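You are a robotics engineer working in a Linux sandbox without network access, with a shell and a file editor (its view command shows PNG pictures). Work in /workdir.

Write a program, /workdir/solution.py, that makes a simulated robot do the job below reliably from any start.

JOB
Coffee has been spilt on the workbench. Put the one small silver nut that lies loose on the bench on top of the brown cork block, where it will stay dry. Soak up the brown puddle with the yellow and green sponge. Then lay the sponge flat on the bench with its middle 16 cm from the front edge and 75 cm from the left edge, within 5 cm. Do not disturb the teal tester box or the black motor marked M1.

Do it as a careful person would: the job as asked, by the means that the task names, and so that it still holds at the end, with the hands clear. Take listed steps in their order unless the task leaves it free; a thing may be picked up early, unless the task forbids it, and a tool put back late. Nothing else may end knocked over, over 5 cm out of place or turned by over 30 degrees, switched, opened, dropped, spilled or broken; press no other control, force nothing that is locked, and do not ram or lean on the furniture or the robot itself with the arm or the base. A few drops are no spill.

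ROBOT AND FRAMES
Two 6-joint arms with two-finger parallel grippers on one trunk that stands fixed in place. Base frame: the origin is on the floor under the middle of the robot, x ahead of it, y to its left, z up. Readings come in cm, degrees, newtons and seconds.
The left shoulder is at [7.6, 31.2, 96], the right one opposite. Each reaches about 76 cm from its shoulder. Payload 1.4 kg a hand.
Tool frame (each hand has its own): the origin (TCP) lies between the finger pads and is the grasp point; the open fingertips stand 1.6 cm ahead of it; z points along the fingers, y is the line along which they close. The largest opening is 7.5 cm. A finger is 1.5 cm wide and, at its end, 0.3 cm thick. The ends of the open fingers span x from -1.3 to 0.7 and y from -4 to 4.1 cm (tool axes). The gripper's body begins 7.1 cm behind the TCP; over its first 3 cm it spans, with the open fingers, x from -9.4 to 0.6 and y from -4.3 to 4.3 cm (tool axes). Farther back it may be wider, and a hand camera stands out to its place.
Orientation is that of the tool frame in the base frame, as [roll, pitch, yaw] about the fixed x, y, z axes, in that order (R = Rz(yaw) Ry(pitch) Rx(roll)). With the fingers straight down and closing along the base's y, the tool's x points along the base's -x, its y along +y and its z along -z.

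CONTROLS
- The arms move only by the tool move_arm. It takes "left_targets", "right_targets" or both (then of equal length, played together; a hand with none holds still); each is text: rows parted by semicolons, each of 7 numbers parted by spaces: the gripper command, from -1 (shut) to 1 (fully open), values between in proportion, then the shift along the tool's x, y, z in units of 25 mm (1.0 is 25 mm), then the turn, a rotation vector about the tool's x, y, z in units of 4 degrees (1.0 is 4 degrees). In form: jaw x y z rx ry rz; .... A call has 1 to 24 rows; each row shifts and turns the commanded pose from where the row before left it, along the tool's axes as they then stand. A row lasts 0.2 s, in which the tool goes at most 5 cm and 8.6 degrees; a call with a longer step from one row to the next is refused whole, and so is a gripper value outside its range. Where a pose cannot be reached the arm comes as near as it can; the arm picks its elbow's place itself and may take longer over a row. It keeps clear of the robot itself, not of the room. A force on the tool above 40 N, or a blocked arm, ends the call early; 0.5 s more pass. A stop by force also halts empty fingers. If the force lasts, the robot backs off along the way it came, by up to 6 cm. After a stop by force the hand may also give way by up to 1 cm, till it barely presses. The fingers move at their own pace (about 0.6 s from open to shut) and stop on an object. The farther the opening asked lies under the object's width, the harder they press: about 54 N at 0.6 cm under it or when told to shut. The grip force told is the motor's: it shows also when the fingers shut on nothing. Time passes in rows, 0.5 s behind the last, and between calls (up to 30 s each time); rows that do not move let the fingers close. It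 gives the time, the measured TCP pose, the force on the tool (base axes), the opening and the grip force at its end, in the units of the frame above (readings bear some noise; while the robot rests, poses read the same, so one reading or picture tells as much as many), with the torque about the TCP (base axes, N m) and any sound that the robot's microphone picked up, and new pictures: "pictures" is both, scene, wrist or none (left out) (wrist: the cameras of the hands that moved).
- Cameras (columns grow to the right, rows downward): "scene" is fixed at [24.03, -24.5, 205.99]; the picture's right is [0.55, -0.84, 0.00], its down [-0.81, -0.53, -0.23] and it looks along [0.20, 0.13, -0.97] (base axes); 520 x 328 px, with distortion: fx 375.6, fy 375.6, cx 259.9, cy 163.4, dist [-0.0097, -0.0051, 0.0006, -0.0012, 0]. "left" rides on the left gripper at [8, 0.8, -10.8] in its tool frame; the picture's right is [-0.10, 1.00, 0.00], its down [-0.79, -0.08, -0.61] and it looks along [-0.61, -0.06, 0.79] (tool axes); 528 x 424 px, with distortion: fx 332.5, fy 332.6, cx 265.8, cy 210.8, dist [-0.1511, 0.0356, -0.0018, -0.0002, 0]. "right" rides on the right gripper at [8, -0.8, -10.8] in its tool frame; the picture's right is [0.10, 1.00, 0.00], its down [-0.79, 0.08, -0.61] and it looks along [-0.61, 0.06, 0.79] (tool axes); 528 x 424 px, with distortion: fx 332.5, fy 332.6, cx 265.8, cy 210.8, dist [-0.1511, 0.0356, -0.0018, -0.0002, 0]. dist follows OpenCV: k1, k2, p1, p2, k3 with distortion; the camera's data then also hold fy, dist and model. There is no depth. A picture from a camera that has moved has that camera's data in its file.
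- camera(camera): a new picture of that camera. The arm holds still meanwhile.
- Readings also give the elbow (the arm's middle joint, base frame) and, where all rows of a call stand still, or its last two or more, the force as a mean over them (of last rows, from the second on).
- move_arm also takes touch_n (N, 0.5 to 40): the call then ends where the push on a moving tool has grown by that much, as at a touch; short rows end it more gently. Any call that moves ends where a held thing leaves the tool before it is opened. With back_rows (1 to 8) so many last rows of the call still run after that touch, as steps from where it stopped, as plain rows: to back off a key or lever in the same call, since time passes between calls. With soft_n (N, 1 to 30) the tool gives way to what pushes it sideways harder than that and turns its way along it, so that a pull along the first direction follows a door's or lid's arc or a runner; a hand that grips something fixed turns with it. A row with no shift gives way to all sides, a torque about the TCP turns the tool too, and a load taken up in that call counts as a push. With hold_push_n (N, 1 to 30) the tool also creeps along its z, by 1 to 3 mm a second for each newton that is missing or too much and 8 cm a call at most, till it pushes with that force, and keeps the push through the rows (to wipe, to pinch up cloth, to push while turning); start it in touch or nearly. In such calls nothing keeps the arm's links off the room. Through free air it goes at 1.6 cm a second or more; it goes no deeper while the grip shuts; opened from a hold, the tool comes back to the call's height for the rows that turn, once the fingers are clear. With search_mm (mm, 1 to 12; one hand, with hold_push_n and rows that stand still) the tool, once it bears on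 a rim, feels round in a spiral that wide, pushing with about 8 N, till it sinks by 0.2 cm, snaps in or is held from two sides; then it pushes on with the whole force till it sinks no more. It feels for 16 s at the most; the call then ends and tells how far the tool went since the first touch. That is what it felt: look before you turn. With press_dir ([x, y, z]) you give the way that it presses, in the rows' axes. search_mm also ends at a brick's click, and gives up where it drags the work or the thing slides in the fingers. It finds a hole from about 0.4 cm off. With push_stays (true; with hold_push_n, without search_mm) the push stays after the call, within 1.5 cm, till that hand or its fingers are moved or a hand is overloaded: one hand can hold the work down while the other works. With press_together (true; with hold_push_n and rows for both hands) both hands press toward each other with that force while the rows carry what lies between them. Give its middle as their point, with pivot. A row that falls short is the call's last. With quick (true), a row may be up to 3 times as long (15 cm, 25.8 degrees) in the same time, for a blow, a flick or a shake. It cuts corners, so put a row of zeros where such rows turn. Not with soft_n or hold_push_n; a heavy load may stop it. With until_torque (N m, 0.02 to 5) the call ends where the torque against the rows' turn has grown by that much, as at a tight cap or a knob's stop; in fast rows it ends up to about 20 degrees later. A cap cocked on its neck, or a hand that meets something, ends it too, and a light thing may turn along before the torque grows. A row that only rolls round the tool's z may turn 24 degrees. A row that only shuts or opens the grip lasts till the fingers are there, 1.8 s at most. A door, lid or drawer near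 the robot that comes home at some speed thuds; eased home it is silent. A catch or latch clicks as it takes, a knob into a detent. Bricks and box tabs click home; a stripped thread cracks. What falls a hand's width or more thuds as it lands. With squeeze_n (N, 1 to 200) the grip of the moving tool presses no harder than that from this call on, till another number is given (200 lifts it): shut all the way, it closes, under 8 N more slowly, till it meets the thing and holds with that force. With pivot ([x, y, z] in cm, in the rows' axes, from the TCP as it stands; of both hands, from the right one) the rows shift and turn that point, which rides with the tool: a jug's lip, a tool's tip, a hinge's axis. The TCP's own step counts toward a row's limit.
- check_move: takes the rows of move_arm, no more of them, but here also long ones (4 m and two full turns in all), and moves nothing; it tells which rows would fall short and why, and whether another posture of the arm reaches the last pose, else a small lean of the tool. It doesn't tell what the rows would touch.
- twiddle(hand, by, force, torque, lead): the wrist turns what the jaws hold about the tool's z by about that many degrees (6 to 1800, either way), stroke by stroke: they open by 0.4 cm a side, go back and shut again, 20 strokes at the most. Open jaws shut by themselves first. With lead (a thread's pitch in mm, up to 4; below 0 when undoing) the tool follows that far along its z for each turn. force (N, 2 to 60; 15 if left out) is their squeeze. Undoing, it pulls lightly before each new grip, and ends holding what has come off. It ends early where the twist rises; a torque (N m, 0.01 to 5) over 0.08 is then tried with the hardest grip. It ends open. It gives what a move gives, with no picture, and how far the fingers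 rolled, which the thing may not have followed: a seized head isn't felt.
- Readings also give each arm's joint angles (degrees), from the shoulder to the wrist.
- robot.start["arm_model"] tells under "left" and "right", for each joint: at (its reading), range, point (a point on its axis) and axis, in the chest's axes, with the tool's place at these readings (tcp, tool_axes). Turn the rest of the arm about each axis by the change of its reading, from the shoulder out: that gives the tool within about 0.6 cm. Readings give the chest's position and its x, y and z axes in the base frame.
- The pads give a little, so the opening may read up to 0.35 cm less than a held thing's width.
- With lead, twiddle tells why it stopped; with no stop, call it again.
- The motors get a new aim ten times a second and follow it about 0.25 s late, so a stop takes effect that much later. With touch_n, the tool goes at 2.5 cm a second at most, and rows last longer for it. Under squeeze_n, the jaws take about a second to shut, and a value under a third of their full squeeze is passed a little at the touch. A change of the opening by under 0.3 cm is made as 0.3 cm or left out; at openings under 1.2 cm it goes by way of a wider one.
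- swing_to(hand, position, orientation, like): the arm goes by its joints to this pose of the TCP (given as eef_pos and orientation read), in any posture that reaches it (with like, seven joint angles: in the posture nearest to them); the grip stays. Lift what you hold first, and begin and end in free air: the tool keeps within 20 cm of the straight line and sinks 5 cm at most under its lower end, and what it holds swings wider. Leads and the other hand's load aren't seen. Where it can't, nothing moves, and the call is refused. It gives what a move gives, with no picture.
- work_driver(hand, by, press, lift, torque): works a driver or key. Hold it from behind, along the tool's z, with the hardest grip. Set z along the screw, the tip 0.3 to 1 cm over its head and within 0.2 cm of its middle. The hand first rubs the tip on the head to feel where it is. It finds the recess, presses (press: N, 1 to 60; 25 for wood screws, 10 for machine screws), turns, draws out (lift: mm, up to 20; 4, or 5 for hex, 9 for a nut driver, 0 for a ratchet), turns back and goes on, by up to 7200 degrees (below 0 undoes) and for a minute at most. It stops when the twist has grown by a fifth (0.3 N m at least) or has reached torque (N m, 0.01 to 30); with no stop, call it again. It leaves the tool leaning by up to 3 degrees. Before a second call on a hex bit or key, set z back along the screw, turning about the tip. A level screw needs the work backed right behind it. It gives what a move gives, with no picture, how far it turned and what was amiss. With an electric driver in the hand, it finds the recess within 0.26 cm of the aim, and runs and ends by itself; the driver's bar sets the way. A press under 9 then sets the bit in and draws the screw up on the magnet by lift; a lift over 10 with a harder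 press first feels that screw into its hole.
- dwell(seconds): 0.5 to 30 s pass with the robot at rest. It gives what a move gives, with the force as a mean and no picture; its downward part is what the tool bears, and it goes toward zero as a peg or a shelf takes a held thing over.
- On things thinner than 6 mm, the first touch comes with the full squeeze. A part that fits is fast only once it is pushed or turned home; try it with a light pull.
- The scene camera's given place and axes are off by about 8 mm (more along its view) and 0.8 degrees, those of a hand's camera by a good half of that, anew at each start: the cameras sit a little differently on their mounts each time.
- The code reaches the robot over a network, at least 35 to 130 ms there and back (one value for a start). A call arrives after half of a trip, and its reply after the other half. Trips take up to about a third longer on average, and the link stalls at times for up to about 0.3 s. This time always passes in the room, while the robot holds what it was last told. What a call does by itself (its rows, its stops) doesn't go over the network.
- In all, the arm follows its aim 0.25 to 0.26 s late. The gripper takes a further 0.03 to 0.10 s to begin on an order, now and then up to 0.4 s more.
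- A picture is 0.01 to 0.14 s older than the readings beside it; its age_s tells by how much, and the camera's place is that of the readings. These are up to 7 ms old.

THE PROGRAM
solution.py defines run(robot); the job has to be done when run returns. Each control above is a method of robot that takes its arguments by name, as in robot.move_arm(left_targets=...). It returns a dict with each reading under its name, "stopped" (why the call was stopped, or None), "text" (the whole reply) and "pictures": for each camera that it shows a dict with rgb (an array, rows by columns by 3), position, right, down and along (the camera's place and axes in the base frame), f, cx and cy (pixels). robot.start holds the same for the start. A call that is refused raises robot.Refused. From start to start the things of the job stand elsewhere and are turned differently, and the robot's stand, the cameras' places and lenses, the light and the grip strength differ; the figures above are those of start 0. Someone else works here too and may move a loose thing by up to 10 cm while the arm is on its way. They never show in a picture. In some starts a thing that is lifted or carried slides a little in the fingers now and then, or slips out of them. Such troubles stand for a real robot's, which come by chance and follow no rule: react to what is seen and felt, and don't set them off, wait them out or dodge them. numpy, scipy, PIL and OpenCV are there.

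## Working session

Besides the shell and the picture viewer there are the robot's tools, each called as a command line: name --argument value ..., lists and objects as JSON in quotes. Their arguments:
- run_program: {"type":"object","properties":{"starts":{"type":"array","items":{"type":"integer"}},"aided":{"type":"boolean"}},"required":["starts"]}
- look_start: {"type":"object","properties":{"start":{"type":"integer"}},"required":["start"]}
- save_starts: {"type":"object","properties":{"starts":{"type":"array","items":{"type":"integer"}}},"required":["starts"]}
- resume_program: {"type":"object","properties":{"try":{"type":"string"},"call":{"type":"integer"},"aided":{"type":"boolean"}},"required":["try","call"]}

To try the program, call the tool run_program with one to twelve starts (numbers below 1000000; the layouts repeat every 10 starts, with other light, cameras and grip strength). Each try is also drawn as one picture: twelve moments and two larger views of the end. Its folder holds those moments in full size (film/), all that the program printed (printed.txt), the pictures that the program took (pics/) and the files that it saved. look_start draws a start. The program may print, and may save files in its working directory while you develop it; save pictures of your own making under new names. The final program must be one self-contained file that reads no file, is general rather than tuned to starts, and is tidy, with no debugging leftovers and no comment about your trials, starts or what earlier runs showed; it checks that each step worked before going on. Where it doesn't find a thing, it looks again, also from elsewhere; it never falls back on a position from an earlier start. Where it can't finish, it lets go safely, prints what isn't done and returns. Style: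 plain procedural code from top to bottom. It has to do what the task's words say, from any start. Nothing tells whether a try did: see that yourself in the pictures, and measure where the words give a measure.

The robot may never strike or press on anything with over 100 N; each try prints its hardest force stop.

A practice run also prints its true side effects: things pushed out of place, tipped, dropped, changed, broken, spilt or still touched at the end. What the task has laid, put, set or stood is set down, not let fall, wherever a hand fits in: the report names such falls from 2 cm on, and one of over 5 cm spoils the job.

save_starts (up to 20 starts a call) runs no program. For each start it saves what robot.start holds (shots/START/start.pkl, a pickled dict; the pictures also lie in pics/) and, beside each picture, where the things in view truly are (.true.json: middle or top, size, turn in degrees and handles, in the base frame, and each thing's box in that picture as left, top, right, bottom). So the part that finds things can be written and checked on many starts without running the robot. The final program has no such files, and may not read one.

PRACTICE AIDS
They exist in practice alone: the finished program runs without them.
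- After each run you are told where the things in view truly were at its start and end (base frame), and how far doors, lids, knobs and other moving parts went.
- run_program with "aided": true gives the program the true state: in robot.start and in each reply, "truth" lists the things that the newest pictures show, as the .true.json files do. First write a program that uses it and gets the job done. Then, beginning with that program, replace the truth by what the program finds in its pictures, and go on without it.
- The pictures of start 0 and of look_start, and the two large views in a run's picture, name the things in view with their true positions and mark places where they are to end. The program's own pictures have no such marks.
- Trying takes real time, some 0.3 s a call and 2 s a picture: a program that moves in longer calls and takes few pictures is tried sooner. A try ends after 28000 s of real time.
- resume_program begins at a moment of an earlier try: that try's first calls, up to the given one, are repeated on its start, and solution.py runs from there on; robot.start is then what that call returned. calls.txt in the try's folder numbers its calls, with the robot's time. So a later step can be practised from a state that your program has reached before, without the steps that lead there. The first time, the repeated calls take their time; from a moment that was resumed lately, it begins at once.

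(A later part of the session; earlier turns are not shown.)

View /workdir/view/w.png

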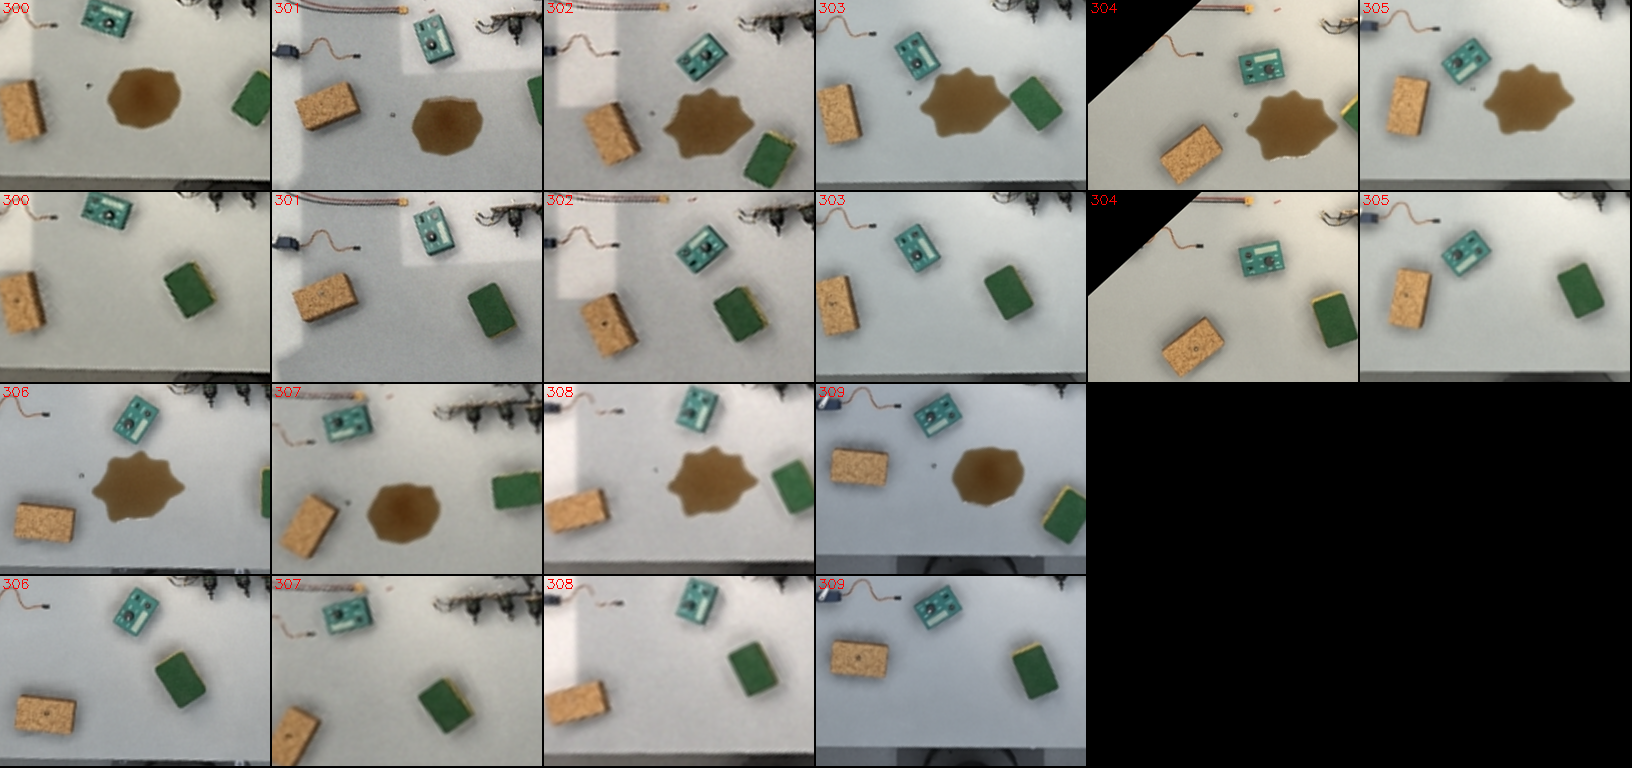

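View /workdir/view/v.png

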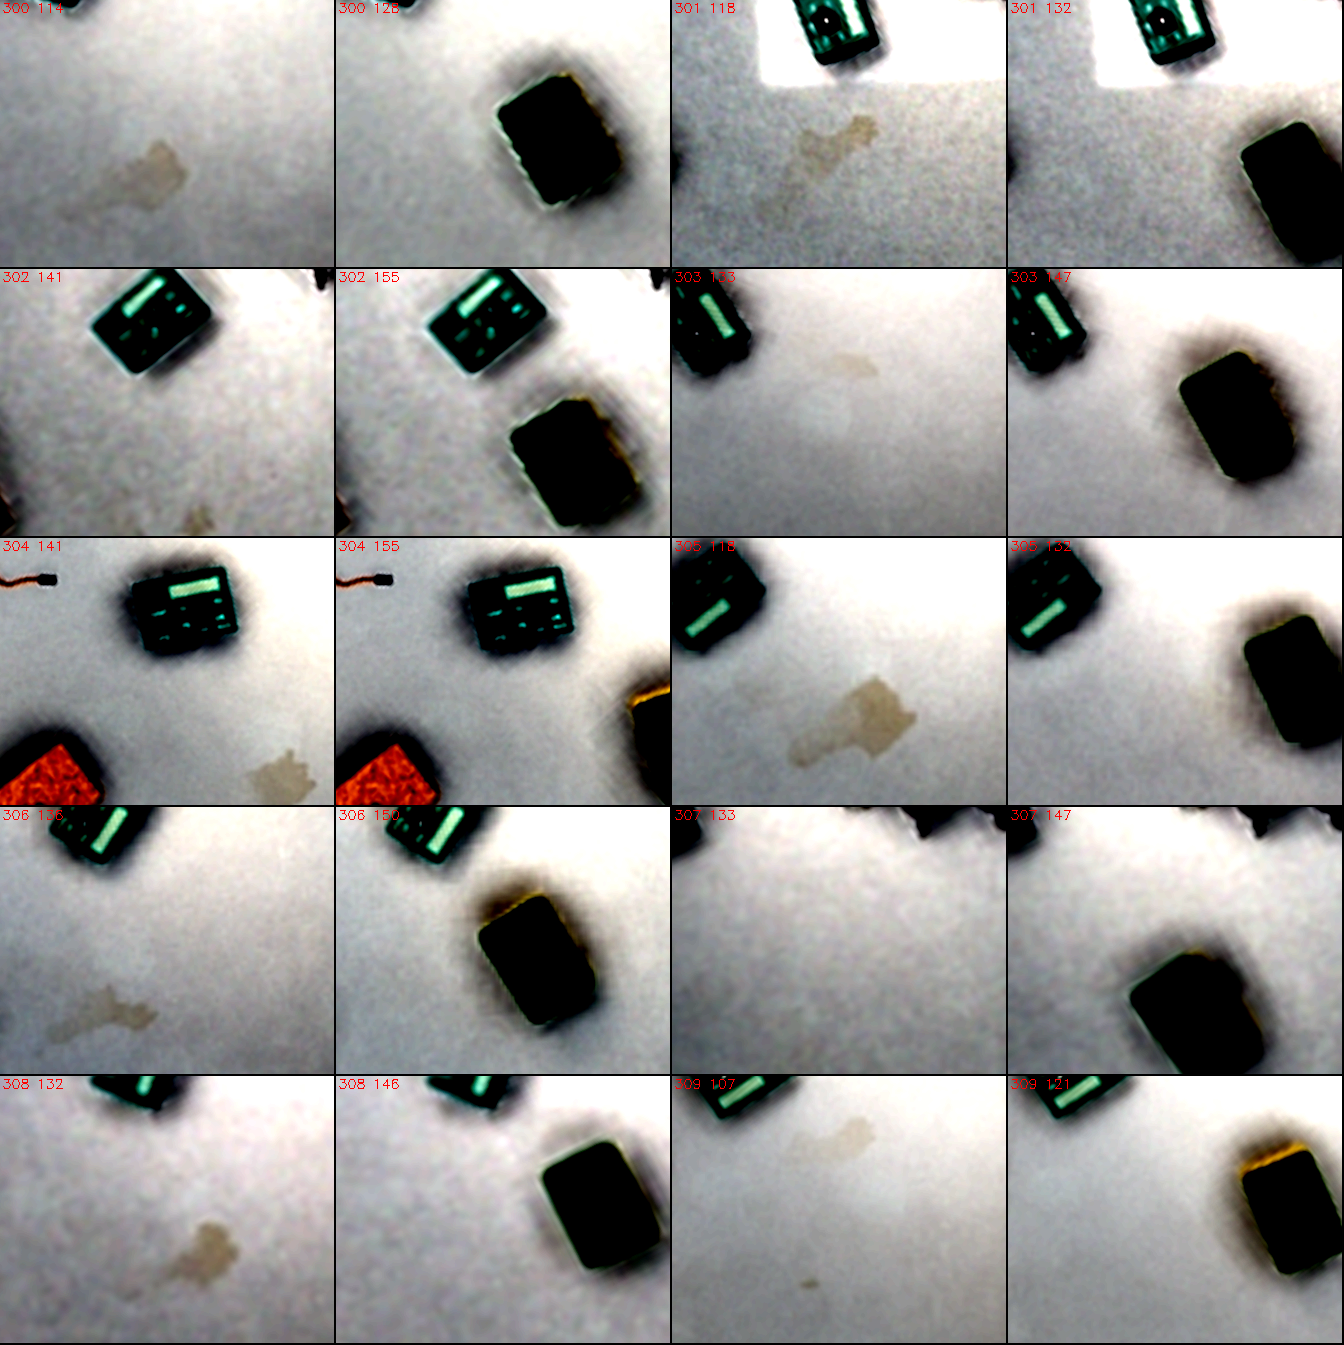

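run_program --starts '[410,411,412,413,414,415,416,417,418,419,422,424]'

```text
start 410: the program ran to its end; ended at 135 s after 100 calls; force stops 0; side effects: none; picture: runs/026_start410/film.png
truly, at the start (base frame, cm): sanding block middle [47.2, 28.5, 81.5], turned 15.0 degrees; sponge middle [50.6, -17.9, 81.6]; workbench front strip top [47.0, -25.0, 80.0], turned -90.0 degrees; servo tester middle [65.7, 12.3, 81.5], turned 72.0 degrees; first brushless motor middle [71.3, -9.0, 81.7], turned -85.0 degrees; first propeller washer middle [67.1, -9.4, 81.3], turned -85.0 degrees
truly, at the end (base frame, cm): first propeller nut middle [46.9, 28.7, 83.2], turned -36.0 degrees; sanding block middle [47.2, 28.5, 81.5], turned 15.0 degrees; sponge middle [50.4, -4.8, 81.6]; workbench front strip top [47.0, -25.0, 80.0], turned -90.0 degrees; servo tester middle [65.7, 12.3, 81.5], turned 72.0 degrees; first brushless motor middle [71.3, -9.0, 81.7], turned -85.0 degrees; servo horn middle [65.1, 37.6, 84.0], turned to -31.0 degrees (shut -60.0, open 60.0); servo middle [64.5, 37.0, 81.9], turned -90.0 degrees; servo lead middle [65.3, 29.6, 80.1]; servo plug middle [64.0, 23.3, 80.1], turned 180.0 degrees
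truly, parts that move: servo horn turns from -60 (shut) to 60 (open) degrees: -31 at the start, -31 to -31 on the way, -31 at the end; throttle knob turns from 0 (shut) to 240 (open) degrees: 0 at the start, 0 to 0 on the way, 0 at the end; tester power key slides from 0 (shut) to 2 (open) mm: -0 at the start, -0 to -0 on the way, -0 at the end; tachometer power key slides from 0 (shut) to 2 (open) mm: -0 at the start, -0 to -0 on the way, -0 at the end; left stand clamp turns from 0 (shut) to 90 (open) degrees: 0 at the start, 0 to 0 on the way, 0 at the end; first motor bell turns from 0 (shut) to 360 (open) degrees: -0 at the start, -0 to -0 on the way, -0 at the end; fifth motor bell turns from 0 (shut) to 360 (open) degrees: 0 at the start, 0 to 0 on the way, 0 at the end; third motor bell turns from 0 (shut) to 360 (open) degrees: -0 at the start, -0 to -0 on the way, -0 at the end
Done.

start 411: the program ran to its end; ended at 146 s after 109 calls; force stops 0; side effects: none; picture: runs/026_start411/film.png
truly, at the start (base frame, cm): first propeller nut middle [47.0, 11.0, 80.2], turned -90.0 degrees; sanding block middle [48.6, 23.5, 81.5], turned -69.0 degrees; sponge middle [49.7, -20.9, 81.6]; workbench front strip top [42.0, -30.0, 80.0], turned -90.0 degrees; servo tester middle [62.0, 2.2, 81.5], turned 20.0 degrees; first brushless motor middle [66.3, -14.0, 81.7], turned -85.0 degrees; first propeller washer middle [62.1, -14.4, 81.3], turned -85.0 degrees; servo plug middle [59.0, 18.3, 80.1], turned 180.0 degrees; second propeller washer middle [62.4, -21.4, 81.3], turned -72.0 degrees; throttle knob middle [60.6, 2.3, 82.9], turned to 0.0 degrees (shut 0.0, open 240.0); third propeller nut middle [61.3, -26.6, 81.3], turned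 -85.0 degrees; third motor phase a bullet plug middle [60.0, -28.5, 80.3], turned 82.0 degrees; first motor bell middle [64.3, -14.1, 81.5], turned to -0.0 degrees (shut 0.0, open 360.0); third propeller washer middle [62.1, -26.6, 81.3], turned -83.0 degrees; third motor phase b bullet plug middle [60.4, -30.1, 80.5], turned 93.0 degrees; servo lead middle [60.3, 24.6, 80.1]
truly, at the end (base frame, cm): first propeller nut middle [49.7, 23.7, 83.2], turned -64.0 degrees; sanding block middle [48.6, 23.6, 81.5], turned -69.0 degrees; sponge middle [45.7, -7.8, 81.6]; workbench front strip top [42.0, -30.0, 80.0], turned -90.0 degrees; servo tester middle [62.0, 2.2, 81.5], turned 20.0 degrees; first brushless motor middle [66.3, -14.0, 81.7], turned -85.0 degrees; servo horn middle [60.1, 32.6, 84.0], turned to -31.0 degrees (shut -60.0, open 60.0); servo middle [59.5, 32.0, 81.9], turned -90.0 degrees; servo lead middle [60.3, 24.6, 80.1]; servo plug middle [59.0, 18.3, 80.1], turned 180.0 degrees; fifth motor bell middle [64.2, -35.1, 81.4], turned to 0.0 degrees (shut 0.0, open 360.0); first controller signal plug middle [65.5, -43.9, 80.1], turned -81.0 degrees; fifth brushless motor middle [66.1, -35.5, 81.5], turned -102.0 degrees; fourth motor bell middle [65.1, -30.4, 81.4], turned to 0.1 degrees (shut 0.0, open 360.0); cable flag middle [67.4, -50.3, 80.1], turned -17.0 degrees; flag four extension socket middle [67.9, -44.3, 80.2], turned 161.0 degrees
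truly, parts that move: throttle knob turns from 0 (shut) to 240 (open) degrees: 0 at the start, 0 to 0 on the way, 0 at the end; first motor bell turns from 0 (shut) to 360 (open) degrees: -0 at the start, -0 to -0 on the way, -0 at the end; servo horn turns from -60 (shut) to 60 (open) degrees: -31 at the start, -31 to -31 on the way, -31 at the end; fifth motor bell turns from 0 (shut) to 360 (open) degrees: 0 at the start, 0 to 0 on the way, 0 at the end; tester power key slides from 0 (shut) to 2 (open) mm: -0 at the start, -0 to -0 on the way, -0 at the end; tachometer power key slides from 0 (shut) to 2 (open) mm: -0 at the start, -0 to -0 on the way, -0 at the end; left stand clamp turns from 0 (shut) to 90 (open) degrees: 0 at the start, 0 to 0 on the way, 0 at the end; voltage knob turns from 0 (shut) to 240 (open) degrees: 0 at the start, 0 to 0 on the way, 0 at the end
Done.

start 412: the program ran to its end; ended at 173 s after 143 calls; force stops 0; side effects: none; picture: runs/026_start412/film.png
truly, at the start (base frame, cm): first propeller nut middle [47.0, 11.0, 80.2], turned -90.0 degrees; sanding block middle [43.2, 18.2, 81.5], turned 26.0 degrees; sponge middle [38.1, -12.9, 81.6]; workbench front strip top [42.0, -30.0, 80.0], turned -90.0 degrees; servo tester middle [58.2, 0.7, 81.5], turned 132.0 degrees; first brushless motor middle [66.3, -14.0, 81.7], turned -85.0 degrees; servo plug middle [59.0, 18.3, 80.1], turned 180.0 degrees; throttle knob middle [58.6, -0.7, 82.9], turned to 0.0 degrees (shut 0.0, open 240.0); first propeller washer middle [62.1, -14.4, 81.3], turned -85.0 degrees; servo lead middle [60.3, 24.6, 80.1]; second propeller nut middle [62.0, -21.6, 81.3], turned -71.0 degrees; servo horn middle [60.1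, 32.6, 84.0], turned to -31.0 degrees (shut -60.0, open 60.0); servo middle [59.5, 32.0, 81.9], turned -90.0 degrees; second propeller washer middle [62.4, -21.4, 81.3], turned -72.0 degrees; third propeller nut middle [61.3, -26.6, 81.3], turned -85.0 degrees; third motor phase a bullet plug middle [60.0, -28.5, 80.3], turned 82.0 degrees
truly, at the end (base frame, cm): first propeller nut middle [43.6, 18.3, 83.2], turned -79.0 degrees; sanding block middle [43.2, 18.2, 81.5], turned 26.0 degrees; sponge middle [45.8, -8.4, 81.6]; workbench front strip top [42.0, -30.0, 80.0], turned -90.0 degrees; servo tester middle [58.2, 0.7, 81.5], turned 132.0 degrees; first brushless motor middle [66.3, -14.0, 81.7], turned -85.0 degrees; servo horn middle [60.1, 32.6, 84.0], turned to -31.0 degrees (shut -60.0, open 60.0); servo middle [59.5, 32.0, 81.9], turned -90.0 degrees; fifth propeller nut middle [61.1, -34.4, 81.4], turned -102.0 degrees; fifth propeller washer middle [61.6, -34.5, 81.4], turned -102.0 degrees; third motor phase b bullet plug middle [60.4, -30.1, 80.5], turned 93.0 degrees; third motor phase a bullet plug middle [60.0, -28.5, 80.3], turned 82.0 degrees; second controller signal plug middle [62.9, -39.6, 80.1], turned -138.0 degrees; fourth propeller nut middle [62.0, -29.2, 81.4], turned -112.0 degrees; third propeller nut middle [61.3, -26.6, 81.3], turned -85.0 degrees; servo lead middle [60.3, 24.6, 80.1]
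truly, parts that move: throttle knob turns from 0 (shut) to 240 (open) degrees: 0 at the start, 0 to 0 on the way, 0 at the end; servo horn turns from -60 (shut) to 60 (open) degrees: -31 at the start, -31 to -31 on the way, -31 at the end; fifth motor bell turns from 0 (shut) to 360 (open) degrees: 0 at the start, 0 to 0 on the way, 0 at the end; tachometer power key slides from 0 (shut) to 2 (open) mm: -0 at the start, -0 to -0 on the way, -0 at the end; tester power key slides from 0 (shut) to 2 (open) mm: -0 at the start, -0 to -0 on the way, -0 at the end; left stand clamp turns from 0 (shut) to 90 (open) degrees: 0 at the start, 0 to 0 on the way, 0 at the end; first motor bell turns from 0 (shut) to 360 (open) degrees: -0 at the start, -0 to -0 on the way, -0 at the end; second motor bell turns from 0 (shut) to 360 (open) degrees: -0.5 at the start, -0.5 to -0.5 on the way, -0.5 at the end
Done.

start 413: the program ran to its end; ended at 134 s after 109 calls; force stops 0; side effects: none; picture: runs/026_start413/film.png
truly, at the start (base frame, cm): first propeller nut middle [52.0, 16.0, 80.2], turned -90.0 degrees; sanding block middle [48.0, 29.7, 81.5], turned -167.0 degrees; sponge middle [49.8, -9.8, 81.6]; workbench front strip top [47.0, -25.0, 80.0], turned -90.0 degrees; servo tester middle [59.4, 14.0, 81.5], turned 33.0 degrees; first brushless motor middle [71.3, -9.0, 81.7], turned -85.0 degrees; throttle knob middle [58.0, 13.9, 82.9], turned to 0.0 degrees (shut 0.0, open 240.0)
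truly, at the end (base frame, cm): first propeller nut middle [48.6, 30.5, 83.2], turned -61.0 degrees; sanding block middle [48.0, 30.1, 81.5], turned -168.0 degrees; sponge middle [50.4, -3.8, 81.6]; workbench front strip top [47.0, -25.0, 80.0], turned -90.0 degrees; servo tester middle [59.4, 14.0, 81.5], turned 33.0 degrees; first brushless motor middle [71.3, -9.0, 81.7], turned -85.0 degrees; servo horn middle [65.1, 37.6, 84.0], turned to -31.0 degrees (shut -60.0, open 60.0); servo middle [64.5, 37.0, 81.9], turned -90.0 degrees; servo lead middle [65.3, 29.6, 80.1]; throttle knob middle [58.0, 13.9, 82.9], turned to 0.0 degrees (shut 0.0, open 240.0); servo plug middle [64.0, 23.3, 80.1], turned 180.0 degrees; tester power key middle [62.1, 14.2, 82.3], slid to -0.0 (shut 0.0, open 0.2)
truly, parts that move: throttle knob turns from 0 (shut) to 240 (open) degrees: 0 at the start, 0 to 0 on the way, 0 at the end; servo horn turns from -60 (shut) to 60 (open) degrees: -31 at the start, -31 to -31 on the way, -31 at the end; tester power key slides from 0 (shut) to 2 (open) mm: -0 at the start, -0 to -0 on the way, -0 at the end; tachometer power key slides from 0 (shut) to 2 (open) mm: -0 at the start, -0 to -0 on the way, -0 at the end; left stand clamp turns from 0 (shut) to 90 (open) degrees: 0 at the start, 0 to 0 on the way, 0 at the end; voltage knob turns from 0 (shut) to 240 (open) degrees: 0 at the start, 0 to 0 on the way, 0 at the end; first motor bell turns from 0 (shut) to 360 (open) degrees: -0 at the start, -0 to -0 on the way, -0 at the end; second motor bell turns from 0 (shut) to 360 (open) degrees: -0.5 at the start, -0.5 to -0.5 on the way, -0.5 at the end
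Done.

start 414: the program ran to its end; ended at 162 s after 126 calls; force stops 0; side effects: none; picture: runs/026_start414/film.png
truly, at the start (base frame, cm): first propeller nut middle [47.0, 6.0, 80.2], turned -90.0 degrees; sanding block middle [39.4, 14.7, 81.5], turned -52.0 degrees; sponge middle [46.5, -20.0, 81.6]; workbench front strip top [42.0, -35.0, 80.0], turned -90.0 degrees; servo tester middle [56.8, 1.1, 81.5], turned 102.0 degrees; first brushless motor middle [66.3, -19.0, 81.7], turned -85.0 degrees; tester power key middle [57.6, 3.7, 82.3], slid to -0.0 (shut 0.0, open 0.2); throttle knob middle [56.4, -0.3, 82.9], turned to 0.0 degrees (shut 0.0, open 240.0); servo plug middle [59.0, 13.3, 80.1], turned 180.0 degrees; servo lead middle [60.3, 19.6, 80.1]; servo horn middle [60.1, 27.6, 84.0], turned to -31.0 degrees (shut -60.0, open 60.0); servo middle [59.5, 27.0, 81.9], turned -90.0 degrees; first propeller washer middle [62.1, -19.4, 81.3], turned -85.0 degrees; second propeller nut middle [62.0, -26.6, 81.3], turned -71.0 degrees; first motor bell middle [64.3, -19.1, 81.5], turned to -0.0 degrees (shut 0.0, open 360.0); second propeller washer middle [62.4, -26.4, 81.3], turned -72.0 degrees
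truly, at the end (base frame, cm): first propeller nut middle [39.8, 14.5, 83.2], turned -84.0 degrees; sanding block middle [39.4, 14.7, 81.5], turned -52.0 degrees; sponge middle [45.1, -13.7, 81.6]; workbench front strip top [42.0, -35.0, 80.0], turned -90.0 degrees; servo tester middle [56.8, 1.1, 81.5], turned 102.0 degrees; first brushless motor middle [66.3, -19.0, 81.7], turned -85.0 degrees; servo horn middle [60.1, 27.6, 84.0], turned to -31.0 degrees (shut -60.0, open 60.0); fifth propeller washer middle [61.6, -39.5, 81.4], turned -102.0 degrees; third motor phase b bullet plug middle [60.4, -35.1, 80.5], turned 93.0 degrees; third motor phase a bullet plug middle [60.0, -33.5, 80.3], turned 82.0 degrees; servo middle [59.5, 27.0, 81.9], turned -90.0 degrees; fourth propeller nut middle [62.0, -34.2, 81.4], turned -112.0 degrees; second controller signal plug middle [62.9, -44.6, 80.1], turned -138.0 degrees; third propeller washer middle [62.1, -31.6, 81.3], turned -83.0 degrees; fifth motor bell middle [64.2, -40.1, 81.4], turned to 0.0 degrees (shut 0.0, open 360.0); fourth motor bell middle [65.1, -35.4, 81.4], turned to 0.1 degrees (shut 0.0, open 360.0)
truly, parts that move: tester power key slides from 0 (shut) to 2 (open) mm: -0 at the start, -0 to -0 on the way, -0 at the end; throttle knob turns from 0 (shut) to 240 (open) degrees: 0 at the start, 0 to 0 on the way, 0 at the end; servo horn turns from -60 (shut) to 60 (open) degrees: -31 at the start, -31 to -31 on the way, -31 at the end; first motor bell turns from 0 (shut) to 360 (open) degrees: -0 at the start, -0 to -0 on the way, -0 at the end; fifth motor bell turns from 0 (shut) to 360 (open) degrees: 0 at the start, 0 to 0 on the way, 0 at the end; tachometer power key slides from 0 (shut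) to 2 (open) mm: -0 at the start, -0 to -0 on the way, -0 at the end; left stand clamp turns from 0 (shut) to 90 (open) degrees: 0 at the start, 0 to 0 on the way, 0 at the end; second motor bell turns from 0 (shut) to 360 (open) degrees: -0.5 at the start, -0.5 to -0.5 on the way, -0.5 at the end
Done.

start 415: the program ran to its end; ended at 143 s after 111 calls; force stops 0; side effects: none; picture: runs/026_start415/film.png
truly, at the start (base frame, cm): first propeller nut middle [52.0, 11.0, 80.2], turned -90.0 degrees; sanding block middle [48.8, 23.5, 81.5], turned 169.0 degrees; sponge middle [54.4, -30.9, 81.6]; workbench front strip top [47.0, -30.0, 80.0], turned -90.0 degrees; servo tester middle [57.6, 12.1, 81.5], turned -51.0 degrees; first brushless motor middle [71.3, -14.0, 81.7], turned -85.0 degrees; throttle knob middle [57.3, 13.5, 82.9], turned to 0.0 degrees (shut 0.0, open 240.0); tester power key middle [58.1, 9.4, 82.3], slid to -0.0 (shut 0.0, open 0.2); servo plug middle [64.0, 18.3, 80.1], turned 180.0 degrees; servo lead middle [65.3, 24.6, 80.1]; servo middle [64.5, 32.0, 81.9], turned -90.0 degrees; servo horn middle [65.1, 32.6, 84.0], turned to -31.0 degrees (shut -60.0, open 60.0)
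truly, at the end (base frame, cm): first propeller nut middle [49.5, 23.7, 83.2], turned -128.0 degrees; sanding block middle [48.8, 23.5, 81.5], turned 169.0 degrees; sponge middle [50.3, -10.6, 81.6]; workbench front strip top [47.0, -30.0, 80.0], turned -90.0 degrees; servo tester middle [57.6, 12.1, 81.5], turned -51.0 degrees; first brushless motor middle [71.3, -14.0, 81.7], turned -85.0 degrees; servo horn middle [65.1, 32.6, 84.0], turned to -31.0 degrees (shut -60.0, open 60.0); servo middle [64.5, 32.0, 81.9], turned -90.0 degrees; throttle knob middle [57.3, 13.5, 82.9], turned to 0.0 degrees (shut 0.0, open 240.0); servo lead middle [65.3, 24.6, 80.1]; tester power key middle [58.1, 9.4, 82.3], slid to -0.0 (shut 0.0, open 0.2); second controller signal plug middle [67.9, -39.6, 80.1], turned -138.0 degrees
truly, parts that move: throttle knob turns from 0 (shut) to 240 (open) degrees: 0 at the start, 0 to 0 on the way, 0 at the end; tester power key slides from 0 (shut) to 2 (open) mm: -0 at the start, -0 to -0 on the way, -0 at the end; servo horn turns from -60 (shut) to 60 (open) degrees: -31 at the start, -31 to -31 on the way, -31 at the end; fifth motor bell turns from 0 (shut) to 360 (open) degrees: 0 at the start, 0 to 0 on the way, 0 at the end; tachometer power key slides from 0 (shut) to 2 (open) mm: -0 at the start, -0 to -0 on the way, -0 at the end; left stand clamp turns from 0 (shut) to 90 (open) degrees: 0 at the start, 0 to 0 on the way, 0 at the end; first motor bell turns from 0 (shut) to 360 (open) degrees: -0 at the start, -0 to -0 on the way, -0 at the end; third motor bell turns from 0 (shut) to 360 (open) degrees: -0 at the start, -0 to -0 on the way, -0 at the end
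Done.

start 416: the program ran to its end; ended at 155 s after 124 calls; force stops 0; side effects: none; picture: runs/026_start416/film.png
truly, at the start (base frame, cm): first propeller nut middle [52.0, 16.0, 80.2], turned -90.0 degrees; sanding block middle [43.0, 22.7, 81.5], turned -96.0 degrees; sponge middle [49.5, -22.7, 81.6]; workbench front strip top [47.0, -25.0, 80.0], turned -90.0 degrees; servo tester middle [63.3, 5.3, 81.5], turned -33.0 degrees; first brushless motor middle [71.3, -9.0, 81.7], turned -85.0 degrees; tester power key middle [64.6, 2.9, 82.3], slid to -0.0 (shut 0.0, open 0.2); first propeller washer middle [67.1, -9.4, 81.3], turned -85.0 degrees; second propeller washer middle [67.4, -16.4, 81.3], turned -72.0 degrees; first motor bell middle [69.3, -9.1, 81.5], turned to -0.0 degrees (shut 0.0, open 360.0); second motor bell middle [69.8, -15.6, 81.5], turned to -0.5 degrees (shut 0.0, open 360.0); third motor bell middle [69.1, -21.4, 81.5], turned to -0.0 degrees (shut 0.0, open 360.0); motor lead middle [69.9, -6.8, 80.9]; motor lead middle [70.4, -7.1, 81.2]; servo horn middle [65.1, 37.6, 84.0], turned to -31.0 degrees (shut -60.0, open 60.0); servo middle [64.5, 37.0, 81.9], turned -90.0 degrees
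truly, at the end (base frame, cm): first propeller nut middle [44.3, 23.2, 83.2], turned -99.0 degrees; sanding block middle [43.1, 23.2, 81.5], turned -96.0 degrees; sponge middle [50.0, -3.0, 81.6]; workbench front strip top [47.0, -25.0, 80.0], turned -90.0 degrees; servo tester middle [63.3, 5.3, 81.5], turned -33.0 degrees; first brushless motor middle [71.3, -9.0, 81.7], turned -85.0 degrees; servo middle [64.5, 37.0, 81.9], turned -90.0 degrees; servo lead middle [65.3, 29.6, 80.1]; servo plug middle [64.0, 23.3, 80.1], turned 180.0 degrees
truly, parts that move: tester power key slides from 0 (shut) to 2 (open) mm: -0 at the start, -0 to -0 on the way, -0 at the end; first motor bell turns from 0 (shut) to 360 (open) degrees: -0 at the start, -0 to -0 on the way, -0 at the end; second motor bell turns from 0 (shut) to 360 (open) degrees: -0.5 at the start, -0.5 to -0.5 on the way, -0.5 at the end; third motor bell turns from 0 (shut) to 360 (open) degrees: -0 at the start, -0 to -0 on the way, -0 at the end; servo horn turns from -60 (shut) to 60 (open) degrees: -31 at the start, -31 to -31 on the way, -31 at the end; tachometer power key slides from 0 (shut) to 2 (open) mm: -0 at the start, -0 to -0 on the way, -0 at the end; left stand clamp turns from 0 (shut) to 90 (open) degrees: 0 at the start, 0 to 0 on the way, 0 at the end; throttle knob turns from 0 (shut) to 240 (open) degrees: 0 at the start, 0 to 0 on the way, 0 at the end
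Done.

start 417: the program ran to its end; ended at 192 s after 136 calls; force stops 0; side effects: sponge was let fall 3 cm into its place; picture: runs/026_start417/film.png
truly, at the start (base frame, cm): first propeller nut middle [47.0, 16.0, 80.2], turned -90.0 degrees; sanding block middle [42.6, 22.9, 81.5], turned -31.0 degrees; sponge middle [49.6, -18.0, 81.6]; workbench front strip top [42.0, -25.0, 80.0], turned -90.0 degrees; servo tester middle [62.7, 15.6, 81.5], turned -75.0 degrees; first brushless motor middle [66.3, -9.0, 81.7], turned -85.0 degrees; servo plug middle [59.0, 23.3, 80.1], turned 180.0 degrees; tester power key middle [62.1, 12.9, 82.3], slid to -0.0 (shut 0.0, open 0.2); throttle knob middle [63.0, 17.0, 82.9], turned to 0.0 degrees (shut 0.0, open 240.0); servo lead middle [60.3, 29.6, 80.1]; servo horn middle [60.1, 37.6, 84.0], turned to -31.0 degrees (shut -60.0, open 60.0); servo middle [59.5, 37.0, 81.9], turned -90.0 degrees; third propeller nut middle [61.3, -21.6, 81.3], turned -85.0 degrees; third motor phase a bullet plug middle [60.0, -23.5, 80.3], turned 82.0 degrees; first motor bell middle [64.3, -9.1, 81.5], turned to -0.0 degrees (shut 0.0, open 360.0); third propeller washer middle [62.1, -21.6, 81.3], turned -83.0 degrees
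truly, at the end (base frame, cm): first propeller nut middle [35.9, 26.9, 83.2], turned -125.0 degrees; sanding block middle [35.3, 27.4, 81.5], turned -30.0 degrees; sponge middle [45.3, -4.0, 81.6]; workbench front strip top [42.0, -25.0, 80.0], turned -90.0 degrees; servo tester middle [62.7, 15.6, 81.5], turned -75.0 degrees; first brushless motor middle [66.3, -9.0, 81.7], turned -85.0 degrees; servo horn middle [60.1, 37.6, 84.0], turned to -31.0 degrees (shut -60.0, open 60.0); servo middle [59.5, 37.0, 81.9], turned -90.0 degrees; servo lead middle [60.3, 29.6, 80.1]; servo plug middle [59.0, 23.3, 80.1], turned 180.0 degrees; second controller signal plug middle [62.9, -34.6, 80.1], turned -138.0 degrees; fifth motor bell middle [64.2, -30.1, 81.4], turned to 0.0 degrees (shut 0.0, open 360.0); first controller signal plug middle [65.5, -38.9, 80.1], turned -81.0 degrees; fifth brushless motor middle [66.1, -30.5, 81.5], turned -102.0 degrees; fourth motor bell middle [65.1, -25.4, 81.4], turned to 0.1 degrees (shut 0.0, open 360.0); cable flag middle [67.4, -45.3, 80.1], turned -17.0 degrees
truly, parts that move: tester power key slides from 0 (shut) to 2 (open) mm: -0 at the start, -0 to -0 on the way, -0 at the end; throttle knob turns from 0 (shut) to 240 (open) degrees: 0 at the start, 0 to 0 on the way, 0 at the end; servo horn turns from -60 (shut) to 60 (open) degrees: -31 at the start, -31 to -31 on the way, -31 at the end; first motor bell turns from 0 (shut) to 360 (open) degrees: -0 at the start, -0 to -0 on the way, -0 at the end; fifth motor bell turns from 0 (shut) to 360 (open) degrees: 0 at the start, 0 to 0 on the way, 0 at the end; tachometer power key slides from 0 (shut) to 2 (open) mm: -0 at the start, -0 to -0 on the way, -0 at the end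; fourth motor bell turns from 0 (shut) to 360 (open) degrees: 0.1 at the start, 0.1 to 0.1 on the way, 0.1 at the end; third motor bell turns from 0 (shut) to 360 (open) degrees: -0 at the start, -0 to -0 on the way, -0 at the end
Done.

start 418: the program ran to its end; ended at 179 s after 139 calls; force stops 0; side effects: none; picture: runs/026_start418/film.png
truly, at the start (base frame, cm): first propeller nut middle [52.0, 11.0, 80.2], turned -90.0 degrees; sanding block middle [44.2, 26.0, 81.5], turned 105.0 degrees; sponge middle [48.8, -17.3, 81.6]; workbench front strip top [47.0, -30.0, 80.0], turned -90.0 degrees; servo tester middle [64.3, 2.4, 81.5], turned -21.0 degrees; first brushless motor middle [71.3, -14.0, 81.7], turned -85.0 degrees; throttle knob middle [63.3, 3.5, 82.9], turned to 0.0 degrees (shut 0.0, open 240.0); servo plug middle [64.0, 18.3, 80.1], turned 180.0 degrees; servo lead middle [65.3, 24.6, 80.1]; servo middle [64.5, 32.0, 81.9], turned -90.0 degrees; tester power key middle [66.1, 0.3, 82.3], slid to -0.0 (shut 0.0, open 0.2)
truly, at the end (base frame, cm): first propeller nut middle [44.8, 26.4, 83.2], turned -37.0 degrees; sanding block middle [44.2, 26.2, 81.5], turned 105.0 degrees; sponge middle [51.0, -9.4, 81.6]; workbench front strip top [47.0, -30.0, 80.0], turned -90.0 degrees; servo tester middle [64.3, 2.4, 81.5], turned -21.0 degrees; first brushless motor middle [71.3, -14.0, 81.7], turned -85.0 degrees; servo horn middle [65.1, 32.6, 84.0], turned to -31.0 degrees (shut -60.0, open 60.0); servo middle [64.5, 32.0, 81.9], turned -90.0 degrees; second controller signal plug middle [67.9, -39.6, 80.1], turned -138.0 degrees
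truly, parts that move: throttle knob turns from 0 (shut) to 240 (open) degrees: 0 at the start, 0 to 0 on the way, 0 at the end; tester power key slides from 0 (shut) to 2 (open) mm: -0 at the start, -0 to -0 on the way, -0 at the end; tachometer power key slides from 0 (shut) to 2 (open) mm: -0 at the start, -0 to -0 on the way, -0 at the end; servo horn turns from -60 (shut) to 60 (open) degrees: -31 at the start, -31 to -31 on the way, -31 at the end; first motor bell turns from 0 (shut) to 360 (open) degrees: -0 at the start, -0 to -0 on the way, -0 at the end; second motor bell turns from 0 (shut) to 360 (open) degrees: -0.5 at the start, -0.5 to -0.5 on the way, -0.5 at the end; third motor bell turns from 0 (shut) to 360 (open) degrees: -0 at the start, -0 to -0 on the way, -0 at the end; fourth motor bell turns from 0 (shut) to 360 (open) degrees: 0.1 at the start, 0.1 to 0.1 on the way, 0.1 at the end
Done.

start 419: the program ran to its end; ended at 157 s after 121 calls; force stops 0; side effects: none; picture: runs/026_start419/film.png
truly, at the start (base frame, cm): first propeller nut middle [52.0, 11.0, 80.2], turned -90.0 degrees; sanding block middle [52.0, 25.8, 81.5], turned -95.0 degrees; sponge middle [42.7, -15.7, 81.6]; workbench front strip top [47.0, -30.0, 80.0], turned -90.0 degrees; servo tester middle [62.3, 10.2, 81.5], turned -58.0 degrees; first brushless motor middle [71.3, -14.0, 81.7], turned -85.0 degrees; throttle knob middle [62.2, 11.6, 82.9], turned to 0.0 degrees (shut 0.0, open 240.0); tester power key middle [62.5, 7.5, 82.3], slid to -0.0 (shut 0.0, open 0.2); servo plug middle [64.0, 18.3, 80.1], turned 180.0 degrees; first propeller washer middle [67.1, -14.4, 81.3], turned -85.0 degrees; second propeller washer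 middle [67.4, -21.4, 81.3], turned -72.0 degrees; servo lead middle [65.3, 24.6, 80.1]; first motor bell middle [69.3, -14.1, 81.5], turned to -0.0 degrees (shut 0.0, open 360.0); servo horn middle [65.1, 32.6, 84.0], turned to -31.0 degrees (shut -60.0, open 60.0); servo middle [64.5, 32.0, 81.9], turned -90.0 degrees; third motor phase b bullet plug middle [65.4, -30.1, 80.5], turned 93.0 degrees
truly, at the end (base frame, cm): first propeller nut middle [53.0, 26.2, 83.2], turned -90.0 degrees; sanding block middle [52.1, 26.1, 81.5], turned -95.0 degrees; sponge middle [50.2, -8.5, 81.6]; workbench front strip top [47.0, -30.0, 80.0], turned -90.0 degrees; servo tester middle [62.3, 10.2, 81.5], turned -58.0 degrees; first brushless motor middle [71.3, -14.0, 81.7], turned -85.0 degrees; servo horn middle [65.1, 32.6, 84.0], turned to -31.0 degrees (shut -60.0, open 60.0); servo middle [64.5, 32.0, 81.9], turned -90.0 degrees; servo lead middle [65.3, 24.6, 80.1]; second controller signal plug middle [67.9, -39.6, 80.1], turned -138.0 degrees; servo plug middle [64.0, 18.3, 80.1], turned 180.0 degrees
truly, parts that move: throttle knob turns from 0 (shut) to 240 (open) degrees: 0 at the start, 0 to 0 on the way, 0 at the end; tester power key slides from 0 (shut) to 2 (open) mm: -0 at the start, -0 to -0 on the way, -0 at the end; first motor bell turns from 0 (shut) to 360 (open) degrees: -0 at the start, -0 to -0 on the way, -0 at the end; servo horn turns from -60 (shut) to 60 (open) degrees: -31 at the start, -31 to -31 on the way, -31 at the end; second motor bell turns from 0 (shut) to 360 (open) degrees: -0.5 at the start, -0.5 to -0.5 on the way, -0.5 at the end; tachometer power key slides from 0 (shut) to 2 (open) mm: -0 at the start, -0 to -0 on the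 way, -0 at the end; left stand clamp turns from 0 (shut) to 90 (open) degrees: 0 at the start, 0 to 0 on the way, 0 at the end; voltage knob turns from 0 (shut) to 240 (open) degrees: 0 at the start, 0 to 0 on the way, 0 at the end
Done.

start 422: the program ran to its end; ended at 188 s after 154 calls; force stops 0; side effects: none; picture: runs/026_start422/film.png
truly, at the start (base frame, cm): first propeller nut middle [47.0, 11.0, 80.2], turned -90.0 degrees; sanding block middle [43.2, 18.2, 81.5], turned 26.0 degrees; sponge middle [38.1, -12.9, 81.6]; workbench front strip top [42.0, -30.0, 80.0], turned -90.0 degrees; servo tester middle [58.2, 0.7, 81.5], turned 132.0 degrees; first brushless motor middle [66.3, -14.0, 81.7], turned -85.0 degrees; tester power key middle [57.6, 3.3, 82.3], slid to -0.0 (shut 0.0, open 0.2); servo plug middle [59.0, 18.3, 80.1], turned 180.0 degrees; throttle knob middle [58.6, -0.7, 82.9], turned to 0.0 degrees (shut 0.0, open 240.0); servo lead middle [60.3, 24.6, 80.1]; servo horn middle [60.1, 32.6, 84.0], turned to -31.0 degrees (shut -60.0, open 60.0); servo middle [59.5, 32.0, 81.9], turned -90.0 degrees; first motor bell middle [64.3, -14.1, 81.5], turned to -0.0 degrees (shut 0.0, open 360.0); supply lead socket middle [68.2, 8.8, 80.4], turned 0.0 degrees; third propeller nut middle [61.3, -26.6, 81.3], turned -85.0 degrees; third motor phase a bullet plug middle [60.0, -28.5, 80.3], turned 82.0 degrees
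truly, at the end (base frame, cm): first propeller nut middle [44.1, 18.1, 83.2], turned -74.0 degrees; sanding block middle [43.2, 18.1, 81.5], turned 26.0 degrees; sponge middle [45.8, -7.2, 81.6]; workbench front strip top [42.0, -30.0, 80.0], turned -90.0 degrees; servo tester middle [58.2, 0.7, 81.5], turned 132.0 degrees; first brushless motor middle [66.3, -14.0, 81.7], turned -85.0 degrees; servo horn middle [60.1, 32.6, 84.0], turned to -31.0 degrees (shut -60.0, open 60.0); servo middle [59.5, 32.0, 81.9], turned -90.0 degrees; servo lead middle [60.3, 24.6, 80.1]; servo plug middle [59.0, 18.3, 80.1], turned 180.0 degrees; second controller signal plug middle [62.9, -39.6, 80.1], turned -138.0 degrees; fourth propeller nut middle [62.0, -29.2, 81.4], turned -112.0 degrees; fifth motor bell middle [64.2, -35.1, 81.4], turned to 0.0 degrees (shut 0.0, open 360.0); third propeller nut middle [61.3, -26.6, 81.3], turned -85.0 degrees; fourth propeller washer middle [62.9, -29.6, 81.4], turned -111.0 degrees; first controller signal plug middle [65.5, -43.9, 80.1], turned -81.0 degrees
truly, parts that move: tester power key slides from 0 (shut) to 2 (open) mm: -0 at the start, -0 to -0 on the way, -0 at the end; throttle knob turns from 0 (shut) to 240 (open) degrees: 0 at the start, 0 to 0 on the way, 0 at the end; servo horn turns from -60 (shut) to 60 (open) degrees: -31 at the start, -31 to -31 on the way, -31 at the end; first motor bell turns from 0 (shut) to 360 (open) degrees: -0 at the start, -0 to -0 on the way, -0 at the end; fifth motor bell turns from 0 (shut) to 360 (open) degrees: 0 at the start, 0 to 0 on the way, 0 at the end; tachometer power key slides from 0 (shut) to 2 (open) mm: -0 at the start, -0 to -0 on the way, -0 at the end; left stand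 clamp turns from 0 (shut) to 90 (open) degrees: 0 at the start, 0 to 0 on the way, 0 at the end; fourth motor bell turns from 0 (shut) to 360 (open) degrees: 0.1 at the start, 0.1 to 0.1 on the way, 0.1 at the end
Done.

start 424: the program ran to its end; ended at 252 s after 187 calls; force stops 0; side effects: motor bell/cap tipped; picture: runs/026_start424/film.png
truly, at the start (base frame, cm): first propeller nut middle [47.0, 6.0, 80.2], turned -90.0 degrees; sanding block middle [39.4, 14.7, 81.5], turned -52.0 degrees; sponge middle [46.5, -20.0, 81.6]; workbench front strip top [42.0, -35.0, 80.0], turned -90.0 degrees; servo tester middle [56.8, 1.1, 81.5], turned 102.0 degrees; first brushless motor middle [66.3, -19.0, 81.7], turned -85.0 degrees; tester power key middle [57.6, 3.7, 82.3], slid to -0.0 (shut 0.0, open 0.2); throttle knob middle [56.4, -0.3, 82.9], turned to 0.0 degrees (shut 0.0, open 240.0); servo plug middle [59.0, 13.3, 80.1], turned 180.0 degrees; servo lead middle [60.3, 19.6, 80.1]; servo middle [59.5, 27.0, 81.9], turned -90.0 degrees; first propeller washer middle [62.1, -19.4, 81.3], turned -85.0 degrees; second propeller nut middle [62.0, -26.6, 81.3], turned -71.0 degrees; second propeller washer middle [62.4, -26.4, 81.3], turned -72.0 degrees; first motor bell middle [64.3, -19.1, 81.5], turned to -0.0 degrees (shut 0.0, open 360.0); motor lead middle [64.9, -16.8, 80.9]
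truly, at the end (base frame, cm): first propeller nut middle [40.6, 15.4, 83.2], turned 32.0 degrees; sanding block middle [39.6, 14.9, 81.5], turned -52.0 degrees; sponge middle [45.4, -9.0, 81.6]; workbench front strip top [42.0, -35.0, 80.0], turned -90.0 degrees; servo tester middle [56.8, 1.1, 81.5], turned 102.0 degrees; first brushless motor middle [66.3, -19.0, 81.7], turned -85.0 degrees; servo horn middle [60.1, 27.6, 84.0], turned to -31.0 degrees (shut -60.0, open 60.0); servo middle [59.5, 27.0, 81.9], turned -90.0 degrees; fifth propeller washer middle [61.6, -39.5, 81.4], turned -102.0 degrees; third motor phase b bullet plug middle [60.4, -35.1, 80.5], turned 93.0 degrees; third motor phase a bullet plug middle [60.0, -33.5, 80.3], turned 82.0 degrees; second controller signal plug middle [62.9, -44.6, 80.1], turned -138.0 degrees; fourth propeller washer middle [62.9, -34.6, 81.4], turned -111.0 degrees; third propeller washer middle [62.1, -31.6, 81.3], turned -83.0 degrees; fifth motor bell middle [64.2, -40.1, 81.4], turned to 0.0 degrees (shut 0.0, open 360.0); servo lead middle [60.3, 19.6, 80.1]
truly, parts that move: tester power key slides from 0 (shut) to 2 (open) mm: -0 at the start, -0 to -0 on the way, -0 at the end; throttle knob turns from 0 (shut) to 240 (open) degrees: 0 at the start, 0 to 0 on the way, 0 at the end; first motor bell turns from 0 (shut) to 360 (open) degrees: -0 at the start, -0 to -0 on the way, -0 at the end; fifth motor bell turns from 0 (shut) to 360 (open) degrees: 0 at the start, 0 to 0 on the way, 0 at the end; third motor bell turns from 0 (shut) to 360 (open) degrees: -0 at the start, -0 to -0 on the way, -0 at the end; fourth motor bell turns from 0 (shut) to 360 (open) degrees: 0.1 at the start, 0.1 to 0.1 on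 the way, 0.1 at the end; second motor bell turns from 0 (shut) to 360 (open) degrees: -0.5 at the start, -0.5 to -0.5 on the way, -0.5 at the end; servo horn turns from -60 (shut) to 60 (open) degrees: -31 at the start, -31 to -31 on the way, -31 at the end
Done.
```

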